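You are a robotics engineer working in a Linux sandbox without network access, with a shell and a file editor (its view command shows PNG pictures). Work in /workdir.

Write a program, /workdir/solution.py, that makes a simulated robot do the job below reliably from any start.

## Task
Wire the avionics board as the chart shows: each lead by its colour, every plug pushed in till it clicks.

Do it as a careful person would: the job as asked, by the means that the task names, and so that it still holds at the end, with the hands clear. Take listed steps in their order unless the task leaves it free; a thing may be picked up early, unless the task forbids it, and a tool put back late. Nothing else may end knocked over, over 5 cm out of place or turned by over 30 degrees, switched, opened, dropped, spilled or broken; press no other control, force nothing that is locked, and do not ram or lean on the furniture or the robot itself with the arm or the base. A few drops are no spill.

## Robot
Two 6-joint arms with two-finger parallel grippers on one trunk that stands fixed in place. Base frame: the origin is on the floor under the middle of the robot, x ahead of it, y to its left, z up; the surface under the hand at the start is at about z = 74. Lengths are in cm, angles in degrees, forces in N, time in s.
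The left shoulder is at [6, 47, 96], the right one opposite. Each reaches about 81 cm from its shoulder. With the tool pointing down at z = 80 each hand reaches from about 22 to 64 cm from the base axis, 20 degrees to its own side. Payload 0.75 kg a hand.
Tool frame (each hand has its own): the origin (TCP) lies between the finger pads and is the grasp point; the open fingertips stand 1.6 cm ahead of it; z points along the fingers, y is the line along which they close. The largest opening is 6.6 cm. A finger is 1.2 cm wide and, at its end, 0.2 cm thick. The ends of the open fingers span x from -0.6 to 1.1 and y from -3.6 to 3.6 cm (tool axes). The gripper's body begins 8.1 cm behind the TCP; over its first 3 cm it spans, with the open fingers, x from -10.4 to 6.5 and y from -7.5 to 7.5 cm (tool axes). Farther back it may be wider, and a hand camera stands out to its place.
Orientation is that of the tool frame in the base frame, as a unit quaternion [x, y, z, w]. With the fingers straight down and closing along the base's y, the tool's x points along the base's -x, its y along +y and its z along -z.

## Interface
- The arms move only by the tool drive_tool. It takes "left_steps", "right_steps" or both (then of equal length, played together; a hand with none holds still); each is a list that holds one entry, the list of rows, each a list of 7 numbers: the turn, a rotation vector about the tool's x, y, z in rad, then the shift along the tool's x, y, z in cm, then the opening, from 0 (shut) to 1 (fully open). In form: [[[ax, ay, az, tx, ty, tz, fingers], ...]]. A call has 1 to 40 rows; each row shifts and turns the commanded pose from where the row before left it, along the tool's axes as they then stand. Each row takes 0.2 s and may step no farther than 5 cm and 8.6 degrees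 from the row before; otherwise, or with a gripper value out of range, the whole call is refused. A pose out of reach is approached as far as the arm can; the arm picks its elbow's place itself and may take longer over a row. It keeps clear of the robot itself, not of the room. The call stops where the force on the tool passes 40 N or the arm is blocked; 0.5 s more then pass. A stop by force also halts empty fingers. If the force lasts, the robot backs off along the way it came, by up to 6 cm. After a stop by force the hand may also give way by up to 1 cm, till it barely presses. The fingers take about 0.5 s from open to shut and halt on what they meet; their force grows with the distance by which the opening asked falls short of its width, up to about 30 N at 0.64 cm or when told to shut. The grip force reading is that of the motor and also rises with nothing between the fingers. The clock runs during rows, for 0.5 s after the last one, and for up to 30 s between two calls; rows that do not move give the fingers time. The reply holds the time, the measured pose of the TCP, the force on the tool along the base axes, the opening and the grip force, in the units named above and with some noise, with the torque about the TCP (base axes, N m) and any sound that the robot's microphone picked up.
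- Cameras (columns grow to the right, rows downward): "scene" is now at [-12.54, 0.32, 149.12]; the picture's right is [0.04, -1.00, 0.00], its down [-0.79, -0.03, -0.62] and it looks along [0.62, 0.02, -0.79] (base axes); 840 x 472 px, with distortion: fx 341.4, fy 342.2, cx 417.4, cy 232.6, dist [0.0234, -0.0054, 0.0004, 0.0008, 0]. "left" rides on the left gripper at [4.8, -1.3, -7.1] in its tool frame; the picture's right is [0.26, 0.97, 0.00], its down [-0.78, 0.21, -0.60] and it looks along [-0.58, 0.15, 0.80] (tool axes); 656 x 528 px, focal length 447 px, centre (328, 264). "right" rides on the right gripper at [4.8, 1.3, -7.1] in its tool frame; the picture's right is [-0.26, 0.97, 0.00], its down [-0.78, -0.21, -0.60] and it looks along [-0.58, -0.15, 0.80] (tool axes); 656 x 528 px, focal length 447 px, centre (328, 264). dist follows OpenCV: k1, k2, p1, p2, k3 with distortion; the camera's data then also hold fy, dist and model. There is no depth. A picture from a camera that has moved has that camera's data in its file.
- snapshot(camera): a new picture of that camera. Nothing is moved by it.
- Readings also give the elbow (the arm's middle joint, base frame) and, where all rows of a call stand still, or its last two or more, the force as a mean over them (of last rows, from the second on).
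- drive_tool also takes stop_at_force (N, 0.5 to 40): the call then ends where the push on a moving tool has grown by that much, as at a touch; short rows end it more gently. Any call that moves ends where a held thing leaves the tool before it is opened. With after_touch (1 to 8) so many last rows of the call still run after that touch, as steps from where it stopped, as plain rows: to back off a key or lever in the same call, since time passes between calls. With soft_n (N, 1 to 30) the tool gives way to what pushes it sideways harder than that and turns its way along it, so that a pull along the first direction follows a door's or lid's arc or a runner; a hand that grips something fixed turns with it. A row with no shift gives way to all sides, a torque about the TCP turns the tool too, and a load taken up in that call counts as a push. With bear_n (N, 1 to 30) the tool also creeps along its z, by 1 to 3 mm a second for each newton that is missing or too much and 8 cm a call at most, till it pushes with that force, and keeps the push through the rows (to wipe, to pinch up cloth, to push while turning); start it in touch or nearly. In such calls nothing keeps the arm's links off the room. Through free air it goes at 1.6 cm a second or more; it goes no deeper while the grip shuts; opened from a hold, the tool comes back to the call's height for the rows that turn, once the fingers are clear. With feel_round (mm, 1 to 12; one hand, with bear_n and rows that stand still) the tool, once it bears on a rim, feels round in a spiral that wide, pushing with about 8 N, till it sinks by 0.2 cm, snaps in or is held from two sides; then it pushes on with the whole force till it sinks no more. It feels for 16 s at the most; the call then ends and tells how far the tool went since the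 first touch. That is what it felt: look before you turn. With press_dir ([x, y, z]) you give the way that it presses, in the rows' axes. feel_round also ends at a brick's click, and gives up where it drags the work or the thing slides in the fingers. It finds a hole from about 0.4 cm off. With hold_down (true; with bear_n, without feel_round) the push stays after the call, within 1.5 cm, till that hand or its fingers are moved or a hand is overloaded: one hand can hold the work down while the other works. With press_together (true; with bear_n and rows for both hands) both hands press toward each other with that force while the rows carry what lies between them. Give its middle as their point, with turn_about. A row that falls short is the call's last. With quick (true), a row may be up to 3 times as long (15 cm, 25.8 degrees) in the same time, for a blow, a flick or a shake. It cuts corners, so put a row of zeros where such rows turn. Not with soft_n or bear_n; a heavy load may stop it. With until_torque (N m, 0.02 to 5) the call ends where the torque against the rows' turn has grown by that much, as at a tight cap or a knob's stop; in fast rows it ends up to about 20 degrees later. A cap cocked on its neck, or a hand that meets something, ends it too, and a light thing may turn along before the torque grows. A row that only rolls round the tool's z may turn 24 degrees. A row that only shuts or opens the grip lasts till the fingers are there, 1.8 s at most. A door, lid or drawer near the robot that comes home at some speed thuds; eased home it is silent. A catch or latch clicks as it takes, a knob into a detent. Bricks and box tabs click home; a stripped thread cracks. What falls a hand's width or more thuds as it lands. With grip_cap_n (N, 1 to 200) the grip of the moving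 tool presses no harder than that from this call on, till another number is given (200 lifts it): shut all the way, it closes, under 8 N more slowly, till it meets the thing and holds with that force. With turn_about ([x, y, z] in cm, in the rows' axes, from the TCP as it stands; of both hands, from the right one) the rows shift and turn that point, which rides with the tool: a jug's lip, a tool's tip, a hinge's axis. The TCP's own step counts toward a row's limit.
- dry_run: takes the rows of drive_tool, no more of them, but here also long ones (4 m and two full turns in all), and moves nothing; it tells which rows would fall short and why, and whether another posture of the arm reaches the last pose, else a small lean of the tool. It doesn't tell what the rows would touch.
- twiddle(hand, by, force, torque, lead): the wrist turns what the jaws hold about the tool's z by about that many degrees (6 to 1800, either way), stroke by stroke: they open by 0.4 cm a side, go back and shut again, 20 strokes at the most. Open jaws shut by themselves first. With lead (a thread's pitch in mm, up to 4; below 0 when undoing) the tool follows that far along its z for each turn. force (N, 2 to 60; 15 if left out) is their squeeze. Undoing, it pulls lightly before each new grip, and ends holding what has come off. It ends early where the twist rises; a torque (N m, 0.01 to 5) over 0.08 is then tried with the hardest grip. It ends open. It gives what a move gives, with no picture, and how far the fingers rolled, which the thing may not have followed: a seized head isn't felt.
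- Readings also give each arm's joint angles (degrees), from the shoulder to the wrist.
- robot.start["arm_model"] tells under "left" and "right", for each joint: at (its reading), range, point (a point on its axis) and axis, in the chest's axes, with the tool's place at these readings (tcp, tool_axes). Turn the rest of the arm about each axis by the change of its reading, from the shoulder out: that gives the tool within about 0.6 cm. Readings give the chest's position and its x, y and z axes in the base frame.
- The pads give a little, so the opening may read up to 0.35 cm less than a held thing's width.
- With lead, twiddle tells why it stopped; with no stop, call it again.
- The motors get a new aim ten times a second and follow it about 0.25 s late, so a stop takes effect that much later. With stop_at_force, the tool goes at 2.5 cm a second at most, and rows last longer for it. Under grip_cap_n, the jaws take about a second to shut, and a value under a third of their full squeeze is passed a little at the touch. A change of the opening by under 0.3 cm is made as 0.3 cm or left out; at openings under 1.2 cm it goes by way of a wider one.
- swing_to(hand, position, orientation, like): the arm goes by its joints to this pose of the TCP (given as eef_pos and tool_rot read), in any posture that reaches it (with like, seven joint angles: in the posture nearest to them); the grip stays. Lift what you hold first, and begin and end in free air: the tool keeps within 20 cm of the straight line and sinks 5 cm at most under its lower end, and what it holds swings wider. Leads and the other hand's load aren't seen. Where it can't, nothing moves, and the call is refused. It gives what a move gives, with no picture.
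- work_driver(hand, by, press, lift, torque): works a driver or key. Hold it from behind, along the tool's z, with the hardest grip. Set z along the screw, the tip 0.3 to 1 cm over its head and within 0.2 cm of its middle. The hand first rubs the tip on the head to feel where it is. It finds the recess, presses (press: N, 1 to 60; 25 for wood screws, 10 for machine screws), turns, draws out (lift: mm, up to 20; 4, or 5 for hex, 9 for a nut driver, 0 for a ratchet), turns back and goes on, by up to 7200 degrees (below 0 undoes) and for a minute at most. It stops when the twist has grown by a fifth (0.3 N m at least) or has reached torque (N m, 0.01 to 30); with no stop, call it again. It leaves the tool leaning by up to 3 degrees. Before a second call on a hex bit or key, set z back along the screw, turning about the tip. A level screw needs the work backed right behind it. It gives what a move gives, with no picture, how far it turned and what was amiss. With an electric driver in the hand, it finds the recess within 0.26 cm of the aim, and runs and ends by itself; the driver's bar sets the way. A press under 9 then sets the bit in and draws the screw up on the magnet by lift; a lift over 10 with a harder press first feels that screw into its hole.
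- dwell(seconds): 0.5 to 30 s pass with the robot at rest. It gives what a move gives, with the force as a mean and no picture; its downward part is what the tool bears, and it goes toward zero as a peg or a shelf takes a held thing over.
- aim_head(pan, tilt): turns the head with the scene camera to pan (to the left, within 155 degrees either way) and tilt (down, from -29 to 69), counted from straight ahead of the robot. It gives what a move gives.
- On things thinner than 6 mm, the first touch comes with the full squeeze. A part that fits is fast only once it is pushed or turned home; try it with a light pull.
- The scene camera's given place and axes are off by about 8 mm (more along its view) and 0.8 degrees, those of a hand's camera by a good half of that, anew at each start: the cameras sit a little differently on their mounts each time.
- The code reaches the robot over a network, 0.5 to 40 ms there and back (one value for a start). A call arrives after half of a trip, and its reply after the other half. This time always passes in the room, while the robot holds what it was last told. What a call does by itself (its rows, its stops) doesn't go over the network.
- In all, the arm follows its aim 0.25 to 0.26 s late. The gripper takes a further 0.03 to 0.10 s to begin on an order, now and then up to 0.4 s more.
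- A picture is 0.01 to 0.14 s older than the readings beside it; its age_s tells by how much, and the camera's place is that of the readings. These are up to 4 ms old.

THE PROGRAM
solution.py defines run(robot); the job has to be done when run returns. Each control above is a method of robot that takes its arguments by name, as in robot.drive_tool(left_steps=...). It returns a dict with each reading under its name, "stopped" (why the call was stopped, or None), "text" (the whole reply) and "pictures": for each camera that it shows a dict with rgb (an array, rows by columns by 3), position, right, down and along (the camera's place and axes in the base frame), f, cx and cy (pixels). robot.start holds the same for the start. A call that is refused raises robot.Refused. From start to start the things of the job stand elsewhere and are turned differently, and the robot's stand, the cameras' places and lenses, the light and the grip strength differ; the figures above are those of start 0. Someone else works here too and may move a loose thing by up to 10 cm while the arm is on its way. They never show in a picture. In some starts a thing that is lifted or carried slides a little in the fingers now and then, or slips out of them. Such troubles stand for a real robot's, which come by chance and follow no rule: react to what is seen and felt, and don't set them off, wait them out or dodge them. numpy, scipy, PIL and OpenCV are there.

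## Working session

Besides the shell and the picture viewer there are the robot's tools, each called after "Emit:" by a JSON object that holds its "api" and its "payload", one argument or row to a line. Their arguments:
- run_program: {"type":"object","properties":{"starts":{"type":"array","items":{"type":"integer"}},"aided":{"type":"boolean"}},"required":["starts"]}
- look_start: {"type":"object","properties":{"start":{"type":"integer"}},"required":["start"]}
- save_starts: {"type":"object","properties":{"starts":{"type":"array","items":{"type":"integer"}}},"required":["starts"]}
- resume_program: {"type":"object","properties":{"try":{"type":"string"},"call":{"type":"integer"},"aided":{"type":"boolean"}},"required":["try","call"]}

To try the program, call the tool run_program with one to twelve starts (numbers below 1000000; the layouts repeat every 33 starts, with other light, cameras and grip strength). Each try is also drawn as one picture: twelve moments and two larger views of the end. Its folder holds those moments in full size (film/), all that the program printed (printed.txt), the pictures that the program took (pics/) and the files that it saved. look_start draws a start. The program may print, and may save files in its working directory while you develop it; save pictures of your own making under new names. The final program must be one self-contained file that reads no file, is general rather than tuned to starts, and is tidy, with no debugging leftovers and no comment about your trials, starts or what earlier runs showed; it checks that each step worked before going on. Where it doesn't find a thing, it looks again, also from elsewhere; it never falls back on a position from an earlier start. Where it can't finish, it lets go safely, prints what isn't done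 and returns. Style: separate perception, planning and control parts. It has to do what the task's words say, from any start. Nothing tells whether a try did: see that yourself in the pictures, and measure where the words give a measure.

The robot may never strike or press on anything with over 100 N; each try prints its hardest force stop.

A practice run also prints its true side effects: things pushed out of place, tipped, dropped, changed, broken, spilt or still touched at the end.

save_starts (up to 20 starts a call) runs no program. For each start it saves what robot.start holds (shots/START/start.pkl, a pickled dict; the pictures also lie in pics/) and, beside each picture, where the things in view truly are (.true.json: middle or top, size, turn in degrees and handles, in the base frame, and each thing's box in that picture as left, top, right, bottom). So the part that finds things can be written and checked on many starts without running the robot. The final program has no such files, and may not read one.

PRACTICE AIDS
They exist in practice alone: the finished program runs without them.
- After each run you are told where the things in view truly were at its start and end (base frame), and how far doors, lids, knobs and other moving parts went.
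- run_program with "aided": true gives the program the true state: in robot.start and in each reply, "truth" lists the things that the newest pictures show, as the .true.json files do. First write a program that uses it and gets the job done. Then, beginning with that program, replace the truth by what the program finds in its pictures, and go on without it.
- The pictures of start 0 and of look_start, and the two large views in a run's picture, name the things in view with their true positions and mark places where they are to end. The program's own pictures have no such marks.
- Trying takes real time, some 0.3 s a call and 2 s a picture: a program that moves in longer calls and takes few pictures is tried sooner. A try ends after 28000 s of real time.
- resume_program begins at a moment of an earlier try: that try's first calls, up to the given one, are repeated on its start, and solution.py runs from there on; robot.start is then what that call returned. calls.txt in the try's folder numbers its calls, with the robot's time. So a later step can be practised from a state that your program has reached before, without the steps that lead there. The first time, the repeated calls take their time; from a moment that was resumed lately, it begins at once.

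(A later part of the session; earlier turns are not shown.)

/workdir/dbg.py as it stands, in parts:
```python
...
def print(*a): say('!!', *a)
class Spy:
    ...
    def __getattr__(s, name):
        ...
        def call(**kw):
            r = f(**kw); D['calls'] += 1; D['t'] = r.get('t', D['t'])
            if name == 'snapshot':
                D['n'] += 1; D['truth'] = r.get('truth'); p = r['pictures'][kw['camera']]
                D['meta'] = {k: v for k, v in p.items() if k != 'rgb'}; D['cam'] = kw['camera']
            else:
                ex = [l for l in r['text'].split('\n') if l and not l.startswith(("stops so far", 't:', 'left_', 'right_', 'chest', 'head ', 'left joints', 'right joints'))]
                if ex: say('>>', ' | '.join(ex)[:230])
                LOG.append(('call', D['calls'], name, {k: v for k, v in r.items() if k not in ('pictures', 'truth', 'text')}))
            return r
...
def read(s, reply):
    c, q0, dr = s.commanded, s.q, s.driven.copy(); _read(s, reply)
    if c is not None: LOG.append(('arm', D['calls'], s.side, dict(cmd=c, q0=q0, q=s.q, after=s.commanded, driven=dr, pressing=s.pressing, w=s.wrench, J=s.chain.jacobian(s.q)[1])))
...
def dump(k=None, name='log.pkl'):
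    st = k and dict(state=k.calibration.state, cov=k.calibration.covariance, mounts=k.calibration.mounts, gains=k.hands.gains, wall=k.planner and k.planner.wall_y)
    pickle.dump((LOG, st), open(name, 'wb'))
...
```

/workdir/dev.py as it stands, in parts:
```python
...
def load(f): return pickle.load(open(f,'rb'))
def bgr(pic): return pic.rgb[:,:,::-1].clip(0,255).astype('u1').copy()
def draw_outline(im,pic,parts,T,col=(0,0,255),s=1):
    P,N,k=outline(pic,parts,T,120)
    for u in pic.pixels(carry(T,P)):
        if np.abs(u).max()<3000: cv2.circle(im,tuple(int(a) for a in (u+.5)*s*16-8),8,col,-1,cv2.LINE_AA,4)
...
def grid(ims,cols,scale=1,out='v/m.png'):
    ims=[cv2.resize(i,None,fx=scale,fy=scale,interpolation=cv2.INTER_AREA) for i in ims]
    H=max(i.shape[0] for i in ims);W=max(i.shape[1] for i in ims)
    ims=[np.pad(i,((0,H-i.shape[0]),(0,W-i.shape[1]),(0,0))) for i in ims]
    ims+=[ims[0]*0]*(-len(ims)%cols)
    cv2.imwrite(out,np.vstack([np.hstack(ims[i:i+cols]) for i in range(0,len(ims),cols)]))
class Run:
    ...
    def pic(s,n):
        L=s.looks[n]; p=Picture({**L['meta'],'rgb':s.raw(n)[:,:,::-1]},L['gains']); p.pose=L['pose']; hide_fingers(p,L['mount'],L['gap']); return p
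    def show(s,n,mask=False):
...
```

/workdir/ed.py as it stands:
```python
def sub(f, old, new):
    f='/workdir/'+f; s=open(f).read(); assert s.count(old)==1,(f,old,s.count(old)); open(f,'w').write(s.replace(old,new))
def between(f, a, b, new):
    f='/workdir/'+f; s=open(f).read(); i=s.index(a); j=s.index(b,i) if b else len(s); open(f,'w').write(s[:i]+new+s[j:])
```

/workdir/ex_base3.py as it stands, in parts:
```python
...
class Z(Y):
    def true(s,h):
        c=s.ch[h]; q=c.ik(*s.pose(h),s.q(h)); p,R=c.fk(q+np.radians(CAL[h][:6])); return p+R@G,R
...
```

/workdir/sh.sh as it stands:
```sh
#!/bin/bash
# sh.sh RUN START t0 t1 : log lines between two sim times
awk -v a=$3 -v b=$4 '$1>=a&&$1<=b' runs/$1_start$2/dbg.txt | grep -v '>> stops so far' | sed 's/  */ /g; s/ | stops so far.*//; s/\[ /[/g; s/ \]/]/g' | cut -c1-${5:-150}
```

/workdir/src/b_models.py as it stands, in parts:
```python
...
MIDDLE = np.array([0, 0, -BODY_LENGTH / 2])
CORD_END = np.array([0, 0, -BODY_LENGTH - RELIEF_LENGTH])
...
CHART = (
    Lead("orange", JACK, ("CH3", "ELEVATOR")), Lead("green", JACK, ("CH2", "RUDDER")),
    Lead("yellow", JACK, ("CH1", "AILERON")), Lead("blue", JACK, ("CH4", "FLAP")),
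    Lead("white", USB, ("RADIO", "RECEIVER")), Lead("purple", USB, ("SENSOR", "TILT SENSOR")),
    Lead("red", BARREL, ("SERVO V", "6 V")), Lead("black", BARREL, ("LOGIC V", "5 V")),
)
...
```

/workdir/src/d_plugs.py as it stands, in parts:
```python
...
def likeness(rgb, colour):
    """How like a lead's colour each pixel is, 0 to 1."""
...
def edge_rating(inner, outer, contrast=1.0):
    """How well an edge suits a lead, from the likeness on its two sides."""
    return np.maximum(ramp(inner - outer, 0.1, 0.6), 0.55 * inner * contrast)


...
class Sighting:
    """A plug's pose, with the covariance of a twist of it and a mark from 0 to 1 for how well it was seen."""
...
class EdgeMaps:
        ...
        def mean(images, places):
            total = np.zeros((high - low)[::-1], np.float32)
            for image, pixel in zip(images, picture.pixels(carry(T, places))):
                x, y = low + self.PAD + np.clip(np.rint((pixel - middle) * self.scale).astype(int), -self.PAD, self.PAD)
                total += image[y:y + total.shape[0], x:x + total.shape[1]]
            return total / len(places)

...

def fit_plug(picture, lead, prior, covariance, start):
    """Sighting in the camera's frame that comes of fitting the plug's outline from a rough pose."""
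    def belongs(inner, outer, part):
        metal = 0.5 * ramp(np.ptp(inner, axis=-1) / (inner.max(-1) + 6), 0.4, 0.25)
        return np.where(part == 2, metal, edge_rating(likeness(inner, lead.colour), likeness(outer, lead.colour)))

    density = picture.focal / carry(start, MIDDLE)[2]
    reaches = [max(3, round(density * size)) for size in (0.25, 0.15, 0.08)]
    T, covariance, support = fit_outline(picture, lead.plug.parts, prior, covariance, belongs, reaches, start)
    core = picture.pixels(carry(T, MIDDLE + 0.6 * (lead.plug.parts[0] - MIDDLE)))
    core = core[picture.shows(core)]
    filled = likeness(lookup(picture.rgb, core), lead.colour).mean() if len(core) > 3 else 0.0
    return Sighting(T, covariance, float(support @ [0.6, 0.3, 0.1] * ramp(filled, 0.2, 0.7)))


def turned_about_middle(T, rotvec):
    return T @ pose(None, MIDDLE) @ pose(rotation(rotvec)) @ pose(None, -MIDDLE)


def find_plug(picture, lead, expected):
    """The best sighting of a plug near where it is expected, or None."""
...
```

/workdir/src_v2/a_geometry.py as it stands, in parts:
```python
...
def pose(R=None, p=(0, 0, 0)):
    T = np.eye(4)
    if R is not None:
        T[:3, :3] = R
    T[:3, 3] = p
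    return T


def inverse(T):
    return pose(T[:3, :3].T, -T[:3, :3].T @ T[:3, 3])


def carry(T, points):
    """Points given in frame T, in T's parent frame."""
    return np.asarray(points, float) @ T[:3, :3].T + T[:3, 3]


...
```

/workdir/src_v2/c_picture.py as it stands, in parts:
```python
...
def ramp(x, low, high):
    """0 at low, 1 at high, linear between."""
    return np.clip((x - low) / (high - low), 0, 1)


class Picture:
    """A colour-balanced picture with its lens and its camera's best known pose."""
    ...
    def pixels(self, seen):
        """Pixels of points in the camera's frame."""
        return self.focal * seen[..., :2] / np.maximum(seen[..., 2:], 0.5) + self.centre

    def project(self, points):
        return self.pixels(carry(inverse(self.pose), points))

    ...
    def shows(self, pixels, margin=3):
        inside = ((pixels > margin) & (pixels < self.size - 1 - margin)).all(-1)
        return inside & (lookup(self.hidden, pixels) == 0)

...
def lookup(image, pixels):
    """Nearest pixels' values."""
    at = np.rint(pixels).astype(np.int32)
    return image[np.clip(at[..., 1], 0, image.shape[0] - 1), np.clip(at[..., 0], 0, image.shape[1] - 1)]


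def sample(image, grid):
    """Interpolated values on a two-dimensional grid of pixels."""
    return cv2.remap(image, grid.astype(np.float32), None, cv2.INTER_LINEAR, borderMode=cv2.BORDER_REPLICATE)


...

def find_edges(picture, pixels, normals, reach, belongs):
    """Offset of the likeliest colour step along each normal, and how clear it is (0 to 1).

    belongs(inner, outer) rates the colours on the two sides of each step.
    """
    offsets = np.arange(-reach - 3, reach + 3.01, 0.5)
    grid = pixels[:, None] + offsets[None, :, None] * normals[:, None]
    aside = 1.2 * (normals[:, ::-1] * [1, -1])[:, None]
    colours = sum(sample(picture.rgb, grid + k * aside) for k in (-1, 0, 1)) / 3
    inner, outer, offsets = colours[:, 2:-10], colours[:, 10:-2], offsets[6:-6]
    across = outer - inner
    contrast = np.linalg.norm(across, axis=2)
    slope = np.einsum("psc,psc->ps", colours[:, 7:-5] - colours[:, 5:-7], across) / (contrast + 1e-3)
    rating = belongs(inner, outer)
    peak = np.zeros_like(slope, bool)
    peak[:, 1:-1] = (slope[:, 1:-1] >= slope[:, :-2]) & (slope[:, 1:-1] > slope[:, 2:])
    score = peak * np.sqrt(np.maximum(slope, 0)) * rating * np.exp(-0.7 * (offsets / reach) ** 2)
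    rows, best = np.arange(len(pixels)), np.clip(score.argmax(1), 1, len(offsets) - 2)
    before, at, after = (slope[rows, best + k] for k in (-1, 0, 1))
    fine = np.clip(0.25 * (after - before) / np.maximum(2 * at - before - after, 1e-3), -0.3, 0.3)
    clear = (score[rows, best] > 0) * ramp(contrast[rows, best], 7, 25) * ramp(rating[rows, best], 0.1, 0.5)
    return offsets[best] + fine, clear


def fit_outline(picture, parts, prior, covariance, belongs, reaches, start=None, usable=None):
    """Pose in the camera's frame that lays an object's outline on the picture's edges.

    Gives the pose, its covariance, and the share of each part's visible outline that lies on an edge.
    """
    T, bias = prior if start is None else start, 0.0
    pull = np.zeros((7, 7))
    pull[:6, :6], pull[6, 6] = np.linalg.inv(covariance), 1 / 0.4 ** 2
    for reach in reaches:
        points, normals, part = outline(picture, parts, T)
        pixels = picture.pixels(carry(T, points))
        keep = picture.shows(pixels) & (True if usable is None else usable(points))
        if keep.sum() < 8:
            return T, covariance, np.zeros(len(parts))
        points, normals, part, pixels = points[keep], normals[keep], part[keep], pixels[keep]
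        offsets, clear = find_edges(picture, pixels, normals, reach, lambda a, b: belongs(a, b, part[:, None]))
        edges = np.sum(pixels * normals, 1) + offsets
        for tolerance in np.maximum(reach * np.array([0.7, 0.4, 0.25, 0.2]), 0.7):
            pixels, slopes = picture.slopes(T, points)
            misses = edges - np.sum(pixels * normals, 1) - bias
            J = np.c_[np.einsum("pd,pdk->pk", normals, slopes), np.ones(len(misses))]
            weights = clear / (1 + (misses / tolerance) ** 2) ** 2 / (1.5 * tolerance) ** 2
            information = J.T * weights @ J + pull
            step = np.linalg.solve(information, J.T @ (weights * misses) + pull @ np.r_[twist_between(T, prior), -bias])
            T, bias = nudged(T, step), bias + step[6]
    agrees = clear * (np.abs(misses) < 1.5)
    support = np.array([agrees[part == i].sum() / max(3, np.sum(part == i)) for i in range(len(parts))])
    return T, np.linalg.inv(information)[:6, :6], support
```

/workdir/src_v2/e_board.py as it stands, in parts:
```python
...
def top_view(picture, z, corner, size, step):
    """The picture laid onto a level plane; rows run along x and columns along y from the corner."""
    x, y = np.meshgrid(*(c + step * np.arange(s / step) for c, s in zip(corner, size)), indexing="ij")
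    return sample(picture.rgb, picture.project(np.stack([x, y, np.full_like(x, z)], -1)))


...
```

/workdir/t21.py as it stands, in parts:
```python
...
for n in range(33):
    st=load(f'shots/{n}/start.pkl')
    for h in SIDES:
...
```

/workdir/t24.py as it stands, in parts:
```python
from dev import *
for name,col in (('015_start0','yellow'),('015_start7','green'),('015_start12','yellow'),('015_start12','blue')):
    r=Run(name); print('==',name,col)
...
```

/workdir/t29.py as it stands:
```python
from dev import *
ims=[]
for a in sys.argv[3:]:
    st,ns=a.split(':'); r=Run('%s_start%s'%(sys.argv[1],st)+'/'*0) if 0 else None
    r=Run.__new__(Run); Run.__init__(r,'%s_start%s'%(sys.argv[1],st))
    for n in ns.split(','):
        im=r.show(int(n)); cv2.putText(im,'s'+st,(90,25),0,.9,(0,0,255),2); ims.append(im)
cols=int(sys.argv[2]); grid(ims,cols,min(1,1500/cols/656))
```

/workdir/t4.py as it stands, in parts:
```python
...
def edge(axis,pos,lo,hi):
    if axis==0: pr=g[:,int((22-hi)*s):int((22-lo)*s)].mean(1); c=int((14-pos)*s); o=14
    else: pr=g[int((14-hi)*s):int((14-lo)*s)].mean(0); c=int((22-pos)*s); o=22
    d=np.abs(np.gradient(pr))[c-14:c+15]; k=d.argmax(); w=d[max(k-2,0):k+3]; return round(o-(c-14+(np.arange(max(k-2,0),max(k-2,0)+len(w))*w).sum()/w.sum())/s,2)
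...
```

View /workdir/v/m.png

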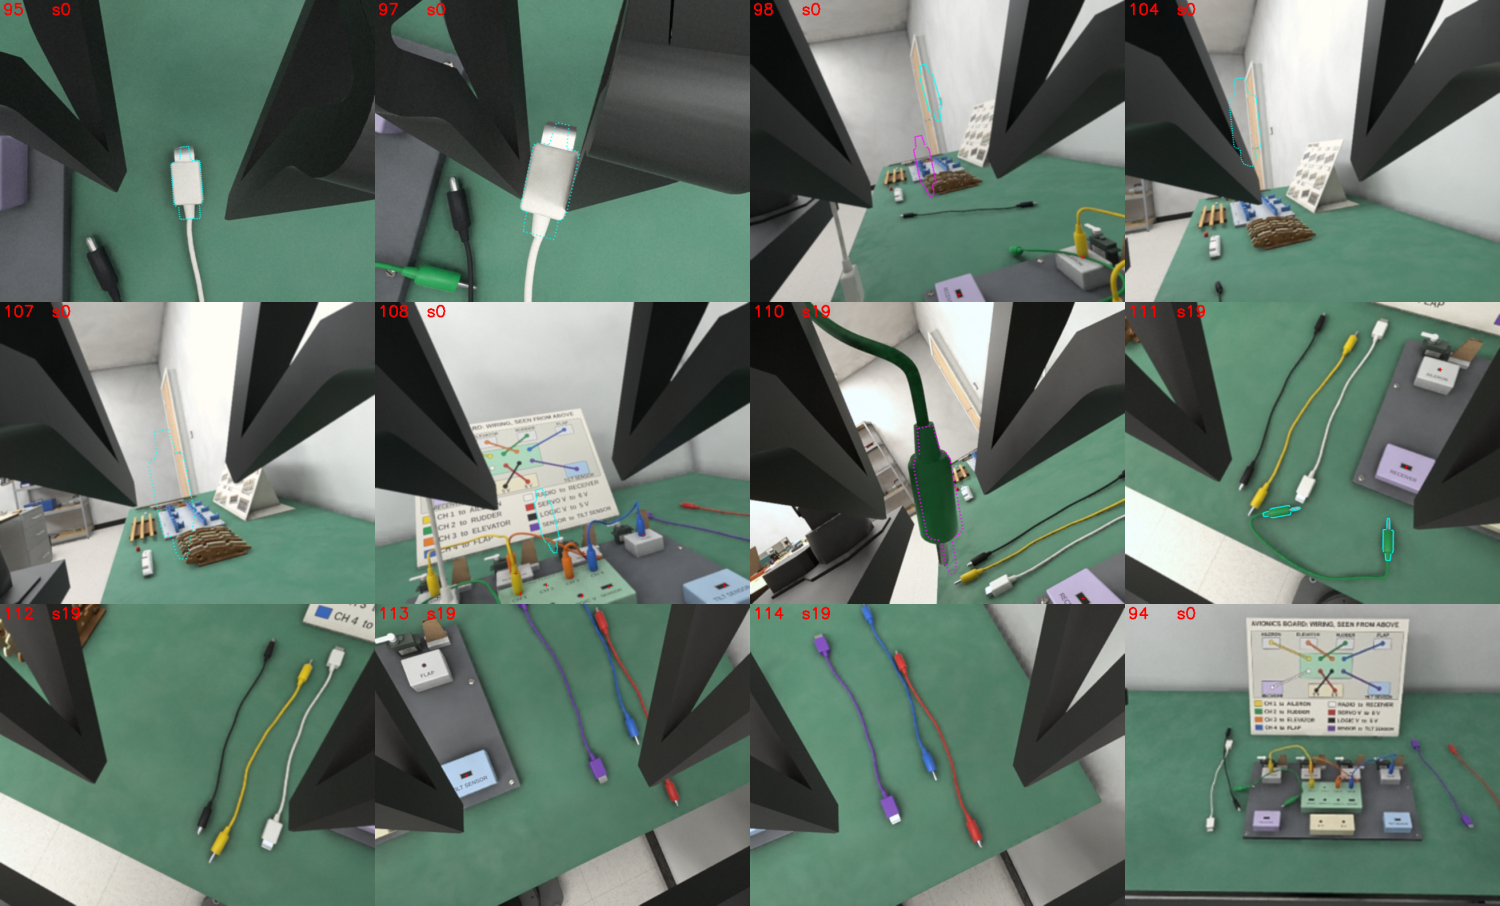

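```bash
cd /workdir; python - <<'E'
from dev import *
r=Run('015_start0')
ims=[r.show(n)[200:] for n in (98,99,100,101,102,103,104,105)]
for n,i in zip(range(98,106),ims): cv2.putText(i,str(n),(5,25),0,.9,(0,0,255),2)
grid(ims,3,.75)
E
grep -n -i -E "black|side eff|drop" runs/015_start0/printed.txt | head; sed -n 440,465p runs/015_start0/calls.txt | cut -c1-150
```

```text
440 601.6 s drive_tool
441 609.7 s drive_tool
442 613.2 s drive_tool
443 613.2 s snapshot
444 616.4 s dwell
445 616.4 s snapshot
446 619.1 s dwell
447 619.1 s snapshot
448 621.2 s dwell
449 621.3 s snapshot
450 624.9 s dwell
451 624.9 s snapshot
452 627.3 s drive_tool
453 627.4 s snapshot
454 629.2 s dwell
455 629.3 s snapshot
456 631.5 s dwell
457 631.5 s snapshot
458 633.2 s drive_tool
459 633.2 s snapshot
460 635.0 s dwell
461 635.0 s snapshot
462 636.6 s drive_tool
463 637.4 s drive_tool
464 638.3 s drive_tool
465 639.7 s drive_tool
```

View /workdir/v/m.png

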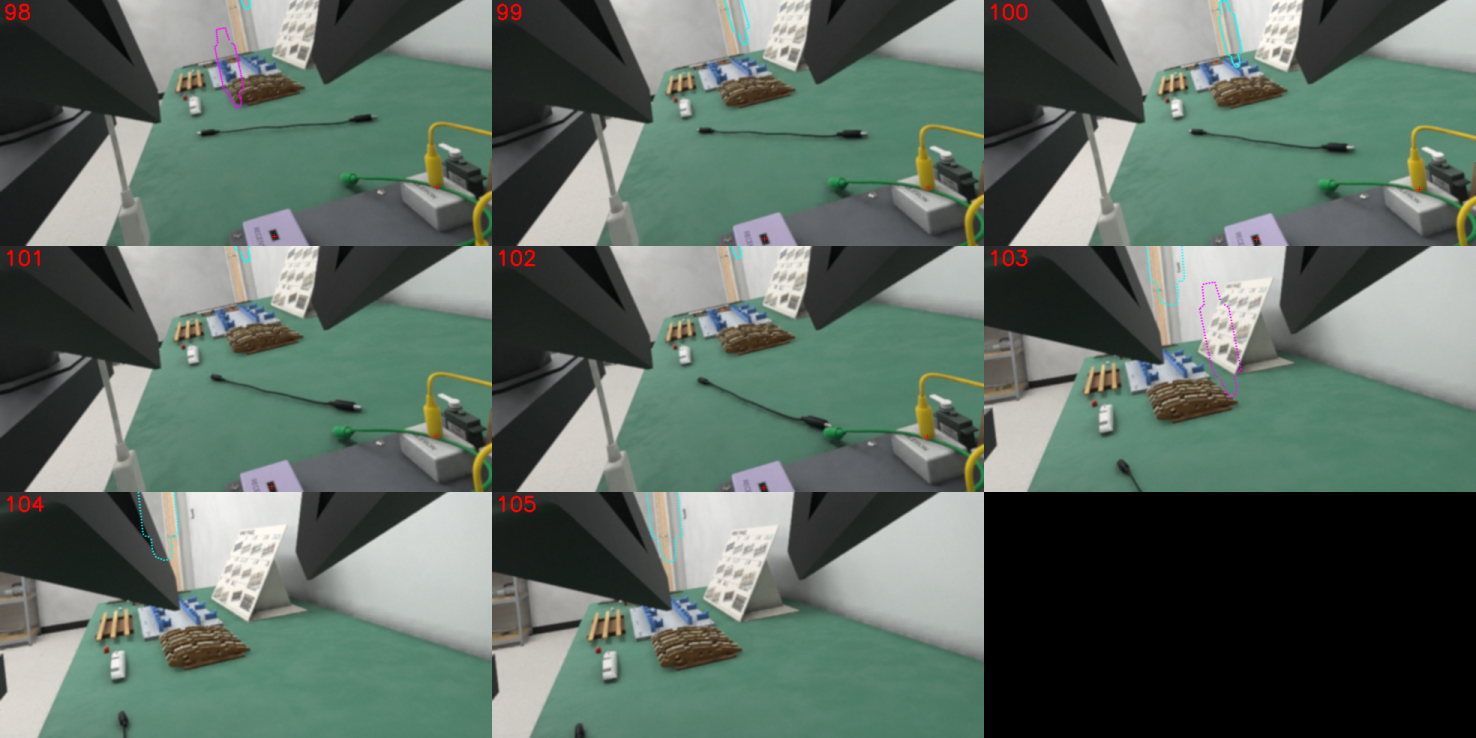

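```bash
cd /workdir; ls shots/0 shots/0/pics; cat > t30.py <<'E'
from dev import *
import re
def initial(st):
    out={}
    for f in glob.glob(f'shots/{st}/pics/*.true.json'):
        T=json.load(open(f)); T=T if isinstance(T,list) else T.get('things',T)
        for t in T:
            if t['name'].endswith('plug'):
                L=out.setdefault(t['name'].split()[0],[])
                if all(np.linalg.norm(np.array(t['centre'])-c)>.5 for c in L): L.append(np.array(t['centre']))
    return out
if __name__=='__main__':
  for d in sorted(glob.glob('runs/015_*')):
    st=int(d[14:]); I=initial(st); L=open(d+'/dbg.txt').read().split('\n'); seen=set(); o=[]
    for i,l in enumerate(L):
        if 'TAKE_FROM_TABLE' in l and l.split()[3] not in seen:
            col=l.split()[3]; seen.add(col)
            m=[x for x in L[i+1:i+5] if ' pic ' in x][0]
            if ' NO ' in m: o.append(col[:3]+':NO'); continue
            p=np.array(re.search(r'at \[(.*?)\]',m).group(1).split(),float)
            o.append('%s:%.1f'%(col[:3],min([np.linalg.norm((p-c)[:2]) for c in I.get(col,[])],default=-1)))
    print(st,o)
E
python t30.py
```

```text
shots/0:
pics
start.pkl

shots/0/pics:
000_left.json
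000_left.png
000_left.true.json
000_right.json
000_right.png
000_right.true.json
000_scene.json
000_scene.png
000_scene.true.json
0 ['ora:0.2', 'gre:0.4', 'yel:0.2', 'blu:0.3', 'whi:0.5', 'pur:-1.0', 'red:-1.0', 'bla:NO']
12 ['ora:0.9', 'gre:0.8', 'yel:0.3', 'blu:0.9', 'whi:4.0', 'pur:-1.0', 'red:-1.0', 'bla:-1.0']
16 ['ora:0.3', 'gre:0.2', 'yel:0.3', 'blu:0.2', 'whi:0.1', 'pur:-1.0', 'red:-1.0', 'bla:-1.0']
19 ['ora:0.5', 'gre:0.5', 'yel:0.5', 'blu:0.4', 'whi:0.1', 'pur:-1.0', 'red:-1.0', 'bla:-1.0']
5 ['ora:0.5', 'gre:0.7', 'yel:0.7', 'blu:0.8', 'whi:0.5', 'pur:-1.0', 'red:-1.0', 'bla:-1.0']
7 ['ora:0.5', 'gre:0.1', 'yel:0.2', 'blu:0.1', 'whi:0.2', 'pur:-1.0', 'red:-1.0', 'bla:-1.0']
```

```bash
cd /workdir; python - <<'E'
from dev import *
ims=[]
for n in range(33):
    s=load(f'shots/{n}/start.pkl'); p=Picture(s['pictures']['scene'])
    v=top_view(p,74.3,np.array([18.,-62]),(54,104),.3)[::-1,::-1,::-1].clip(0,255).astype('u1').copy()
    cv2.putText(v,str(n),(5,20),0,.6,(0,0,255),2); ims.append(v)
grid(ims[:24],4,1.1)
E
```

```text
(no output)
```

View /workdir/v/m.png

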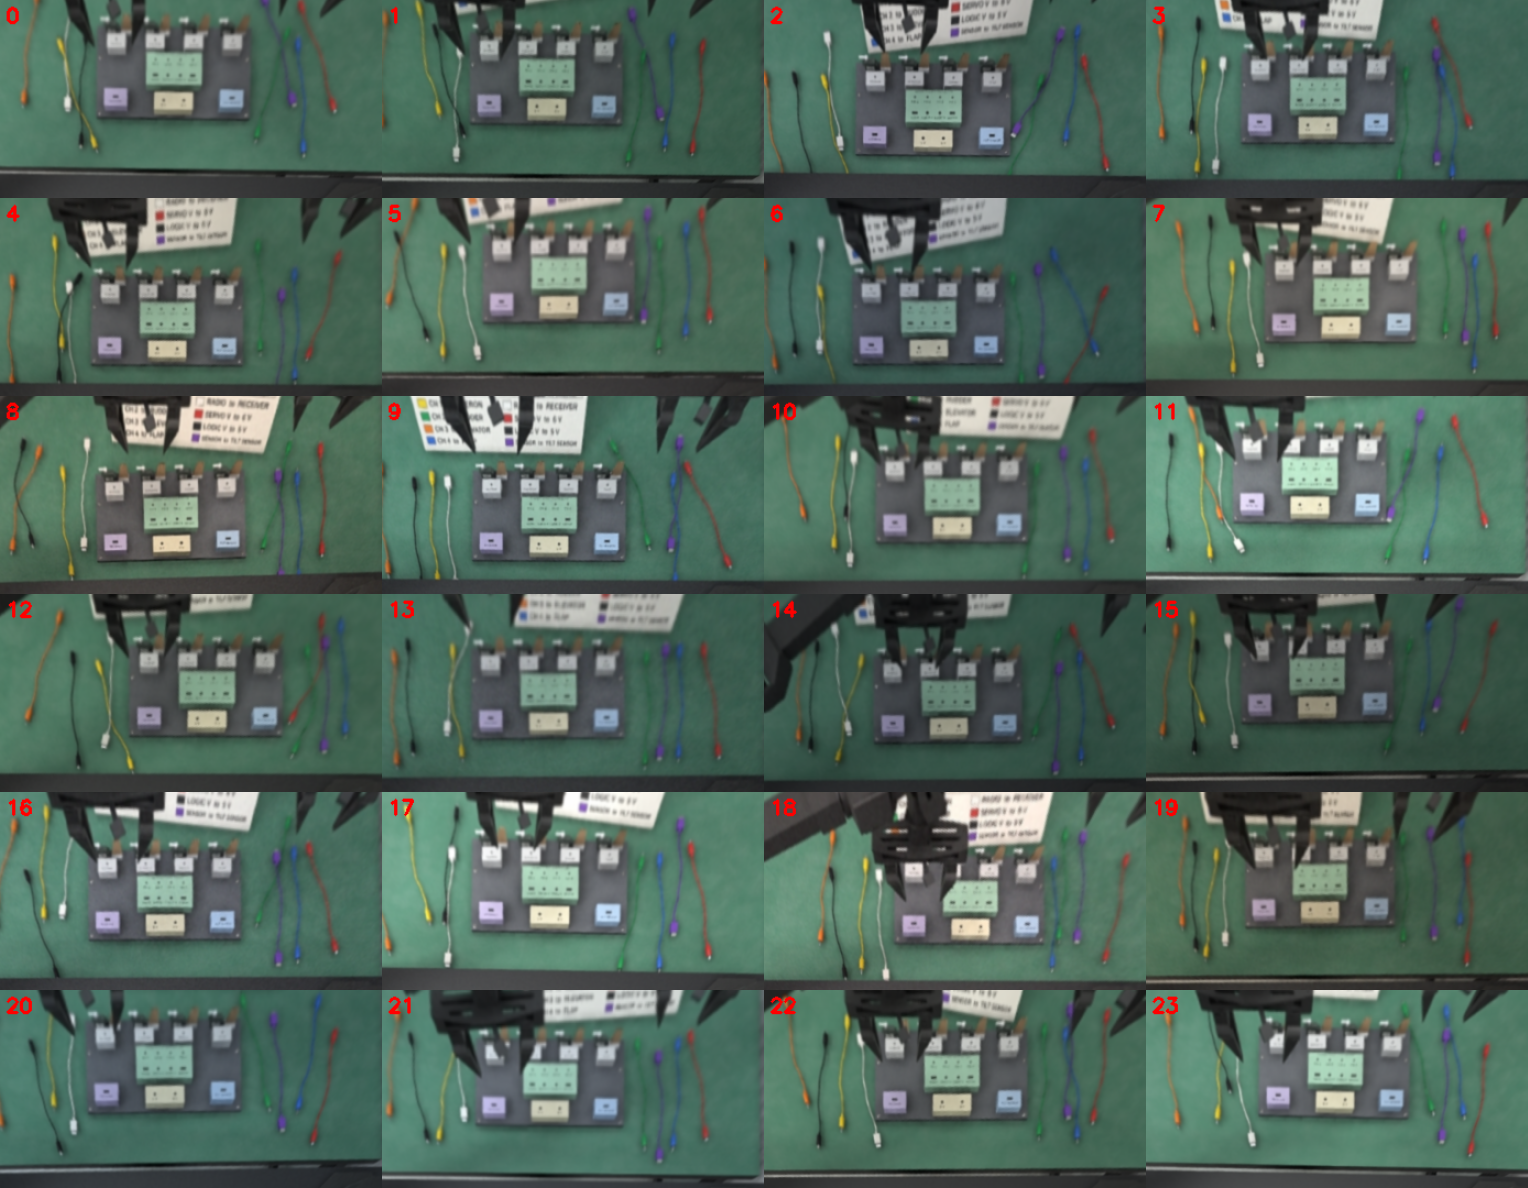

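```bash
cd /workdir; cp -r src src_v3
python - <<'E'
from ed import *
sub('src/c_picture.py','''def find_edges(picture, pixels, normals, reach, belongs):
    """Offset of the likeliest colour step along each normal, and how clear it is (0 to 1).

    belongs(inner, outer) rates the colours on the two sides of each step.
    """
    offsets = np.arange(-reach - 3, reach + 3.01, 0.5)
    grid = pixels[:, None] + offsets[None, :, None] * normals[:, None]
    aside = 1.2 * (normals[:, ::-1] * [1, -1])[:, None]
    colours = sum(sample(picture.rgb, grid + k * aside) for k in (-1, 0, 1)) / 3
    inner, outer, offsets = colours[:, 2:-10], colours[:, 10:-2], offsets[6:-6]
    across = outer - inner
    contrast = np.linalg.norm(across, axis=2)
    slope = np.einsum("psc,psc->ps", colours[:, 7:-5] - colours[:, 5:-7], across) / (contrast + 1e-3)
    rating = belongs(inner, outer)
''','''def find_edges(picture, pixels, normals, reach, belongs, depth):
    """Offset of the likeliest colour step along each normal, and how clear it is (0 to 1).

    belongs(inner, outer) rates the colours on the two sides of each step, up to depth pixels from it.
    """
    offsets, margin = np.arange(-reach, reach + 0.01, 0.5), 2 * depth
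    grid = pixels[:, None] + np.arange(-reach - depth, reach + depth + 0.01, 0.5)[None, :, None] * normals[:, None]
    aside = 1.2 * (normals[:, ::-1] * [1, -1])[:, None]
    colours = sum(sample(picture.rgb, grid + k * aside) for k in (-1, 0, 1)) / 3

    def beside(distance):
        return [colours[:, margin + k:margin + k + len(offsets)] for k in (-int(2 * distance), int(2 * distance))]

    inner, outer = beside(2)
    across = outer - inner
    contrast = np.linalg.norm(across, axis=2)
    slope = np.einsum("psc,psc->ps", np.subtract(*beside(0.5)), -across) / (contrast + 1e-3)
    rating = np.maximum(belongs(inner, outer), 0.9 * belongs(*beside(depth)))
''')
sub('src/c_picture.py','''def fit_outline(picture, parts, prior, covariance, belongs, reaches, start=None, usable=None):''','''def fit_outline(picture, parts, prior, covariance, belongs, reaches, start, usable=None, depth=2):''')
sub('src/c_picture.py','''    T, bias = prior if start is None else start, 0.0''','''    T, bias = start, 0.0''')
sub('src/c_picture.py','''lambda a, b: belongs(a, b, part[:, None]))''','''lambda a, b: belongs(a, b, part[:, None]), depth)''')
between('src/d_plugs.py','def fit_plug(','def turned_about_middle','''def cord_evidence(picture, lead, T):
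    """How clearly a cord of the lead's colour leaves a plug at T in the camera's frame, 0 to 1."""
    end, middle = carry(T, [CORD_END, MIDDLE])
    density, origin = picture.focal / end[2], picture.pixels(end) @ [1, 1j]
    ways = np.exp(1j * (np.angle(origin - picture.pixels(middle) @ [1, 1j]) + np.radians(np.arange(-60, 61, 6))))
    spots = [origin + density * ways[:, None] * (np.linspace(0.3, 1.8, 8) + 1j * aside) for aside in (0, 0.42, -0.42)]
    grids = [np.stack([spot.real, spot.imag], -1) for spot in spots]
    cord, *sides = (sample(picture.rgb, grid) for grid in grids)
    contrast = np.min([np.linalg.norm(cord - side, axis=2) for side in sides], 0)
    evidence = np.sqrt(likeness(cord, lead.colour)) * ramp(contrast, 6, 20)
    return np.where(picture.shows(grids[0]), evidence, 0.5).mean(1).max()


def fit_plug(picture, lead, prior, covariance, start):
    """Sighting in the camera's frame that comes of fitting the plug's outline from a rough pose."""
    def belongs(inner, outer, part):
        metal = 0.5 * ramp(np.ptp(inner, axis=-1) / (inner.max(-1) + 6), 0.4, 0.25)
        return np.where(part == 2, metal, edge_rating(likeness(inner, lead.colour), likeness(outer, lead.colour)))

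    density = picture.focal / carry(start, MIDDLE)[2]
    reaches = [max(3, round(density * size)) for size in (0.25, 0.15, 0.08)]
    T, covariance, support = fit_outline(picture, lead.plug.parts, prior, covariance, belongs, reaches, start,
                                         depth=int(np.clip(0.15 * density, 2, 7)))
    core = picture.pixels(carry(T, MIDDLE + 0.6 * (lead.plug.parts[0] - MIDDLE)))
    core = core[picture.shows(core)]
    filled = likeness(lookup(picture.rgb, core), lead.colour).mean() if len(core) > 3 else 0.0
    mark = np.r_[support, cord_evidence(picture, lead, T)] @ [0.5, 0.22, 0.08, 0.2] * ramp(filled, 0.2, 0.7)
    return Sighting(T, covariance, float(mark))


''')
E
cat ed.py; cat > bench.py <<'E'
"""re-runs the logged finds; bench.py OUT runs..."""
from dev import *
from multiprocessing import Pool
cv2.setNumThreads(1)
def one(name):
    r=Run(name); out=[]; pics={}
    for n,col,e,res in r.finds:
        if res is not None and res[0] is e[0]: continue
        if COLS and col not in COLS: continue
        lead=[l for l in CHART if l.colour==col][0]; p=r.pic(n)
        s=find_plug(p,lead,Sighting(*e))
        def err(T):
            c=carry(T,(lead.plug.tip+CORD_END)/2); ts=[np.array(t['centre']) for t in (r.looks[n]['truth'] or []) if t['name']==col+' plug']
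            return min((np.linalg.norm(t-c) for t in ts),default=np.nan)
        out.append(dict(run=name,n=n,col=col,e=e,old=res,new=s and (s.pose,s.covariance,s.mark),eo=res and err(res[0]),en=s and err(s.pose),ee=err(e[0])))
    return out
COLS=[a for a in sys.argv[2:] if not a[0].isdigit()]
if __name__=='__main__':
    names=[d[5:] for a in sys.argv[2:] if a[0].isdigit() for d in sorted(glob.glob(f'runs/{a}*'))]
    R=sum(Pool(2).map(one,names,1),[]); pickle.dump(R,open(sys.argv[1],'wb'))
    for l in CHART:
        X=[x for x in R if x['col']==l.colour]
        if not X: continue
        def st(k,e):
            good=[x[k][2] for x in X if x[k] and not x[e]>1.3]; bad=[x[k][2] for x in X if x[k] and x[e]>1.3]
            return 'found %d (p5 %.2f p25 %.2f med %.2f) wrong %d (max %.2f) missed %d'%(len(good),*np.percentile(good or [0],[5,25,50]),len(bad),max(bad,default=0),sum(not x[k] for x in X))
        print(l.colour,'OLD',st('old','eo'),'| NEW',st('new','en'))
E
time python bench.py b1.pkl 015
```

```text
def sub(f, old, new):
    f='/workdir/'+f; s=open(f).read(); assert s.count(old)==1,(f,old,s.count(old)); open(f,'w').write(s.replace(old,new))
def between(f, a, b, new):
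    f='/workdir/'+f; s=open(f).read(); i=s.index(a); j=s.index(b,i) if b else len(s); open(f,'w').write(s[:i]+new+s[j:])
orange OLD found 62 (p5 0.81 p25 0.92 med 0.94) wrong 0 (max 0.00) missed 0 | NEW found 62 (p5 0.93 p25 0.95 med 0.97) wrong 0 (max 0.00) missed 0
green OLD found 108 (p5 0.50 p25 0.69 med 0.88) wrong 13 (max 0.80) missed 117 | NEW found 170 (p5 0.58 p25 0.88 med 0.96) wrong 27 (max 0.87) missed 41
yellow OLD found 62 (p5 0.83 p25 0.93 med 0.96) wrong 0 (max 0.00) missed 0 | NEW found 62 (p5 0.93 p25 0.95 med 0.97) wrong 0 (max 0.00) missed 0
blue OLD found 64 (p5 0.76 p25 0.92 med 0.95) wrong 0 (max 0.00) missed 0 | NEW found 64 (p5 0.91 p25 0.95 med 0.97) wrong 0 (max 0.00) missed 0
white OLD found 69 (p5 0.56 p25 0.76 med 0.90) wrong 65 (max 0.86) missed 66 | NEW found 79 (p5 0.44 p25 0.69 med 0.89) wrong 85 (max 0.88) missed 36
purple OLD found 84 (p5 0.65 p25 0.76 med 0.91) wrong 0 (max 0.00) missed 5 | NEW found 89 (p5 0.72 p25 0.83 med 0.95) wrong 0 (max 0.00) missed 0
red OLD found 61 (p5 0.85 p25 0.91 med 0.95) wrong 0 (max 0.00) missed 0 | NEW found 61 (p5 0.92 p25 0.94 med 0.97) wrong 0 (max 0.00) missed 0
black OLD found 46 (p5 0.52 p25 0.91 med 0.94) wrong 5 (max 0.99) missed 15 | NEW found 46 (p5 0.55 p25 0.93 med 0.96) wrong 5 (max 0.99) missed 15
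real	2m52.582s
user	4m55.177s
sys	0m3.016s
```

```bash
cd /workdir; cat > bview.py <<'E'
"""bview.py FILE 'condition on x' MAX"""
from dev import *
R=load(sys.argv[1]); X=[x for x in R if eval(sys.argv[2])]; seen=set(); Y=[]
for x in X:
    if (x['run'],x['n']) not in seen: seen.add((x['run'],x['n'])); Y.append(x)
M=int(sys.argv[3]); Y=[Y[int(i)] for i in np.linspace(0,len(Y)-1,min(M,len(Y)))]; print(len(X),len(seen))
runs={}; ims=[]
for x in Y:
    r=runs.setdefault(x['run'],None) or Run(x['run']); runs[x['run']]=r
    p=r.pic(x['n']); im=bgr(p); plug=[l for l in CHART if l.colour==x['col']][0].plug
    draw_outline(im,p,plug.parts,inverse(p.pose)@x['e'][0],(255,0,255))
    if x['new']: draw_outline(im,p,plug.parts,inverse(p.pose)@x['new'][0],(255,255,0))
    c=np.clip(p.project(carry((x['new'] or x['e'])[0],MIDDLE)),[170,170],[486,358]).astype(int)
    im=im[c[1]-170:c[1]+170,c[0]-170:c[0]+170][::-1,::-1].copy()
    cv2.putText(im,'%s:%d %s'%(x['run'][9:],x['n'],'%.2f'%x['new'][2] if x['new'] else 'NO'),(5,25),0,.8,(0,0,255),2); ims.append(im)
grid(ims,6,.73)
E
python bview.py b1.pkl "x['col'] in ('green','black') and (not x['new'] or x['en']>1.3 or x['new'][2]<.7)" 24
```

```text
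113 76
```

View /workdir/v/m.png

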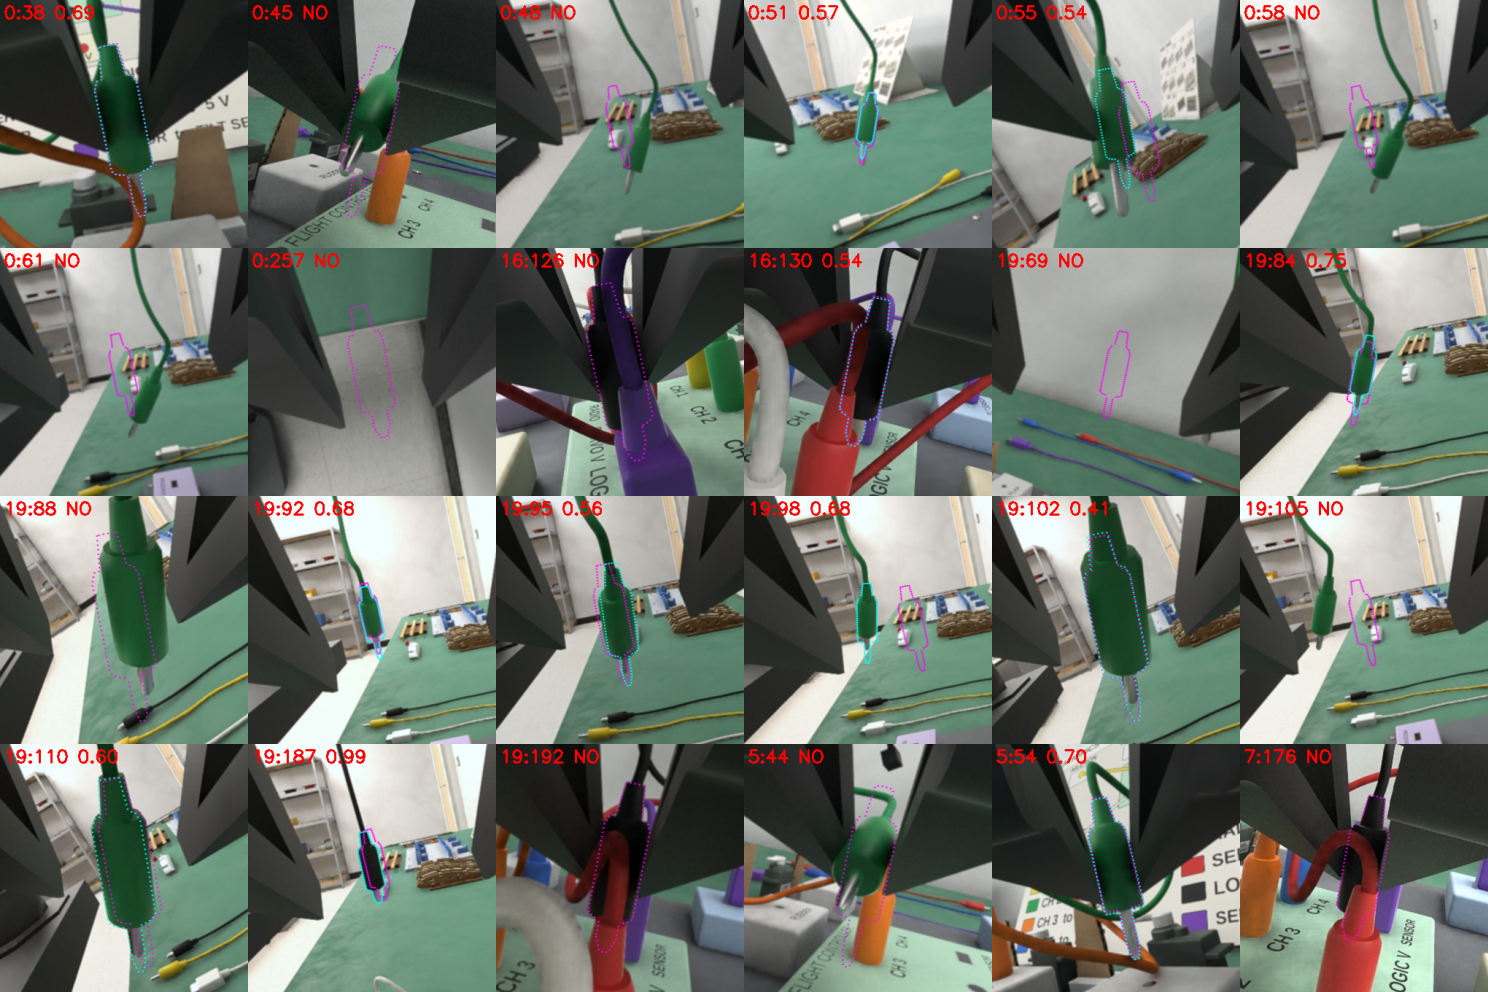

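```bash
cd /workdir; python bview.py b1.pkl "x['col']=='white' and x['new'] and (x['en']>1.3 and x['new'][2]>.62 or not x['en']>1.3 and x['new'][2]<.7)" 24
```

```text
40 36
```

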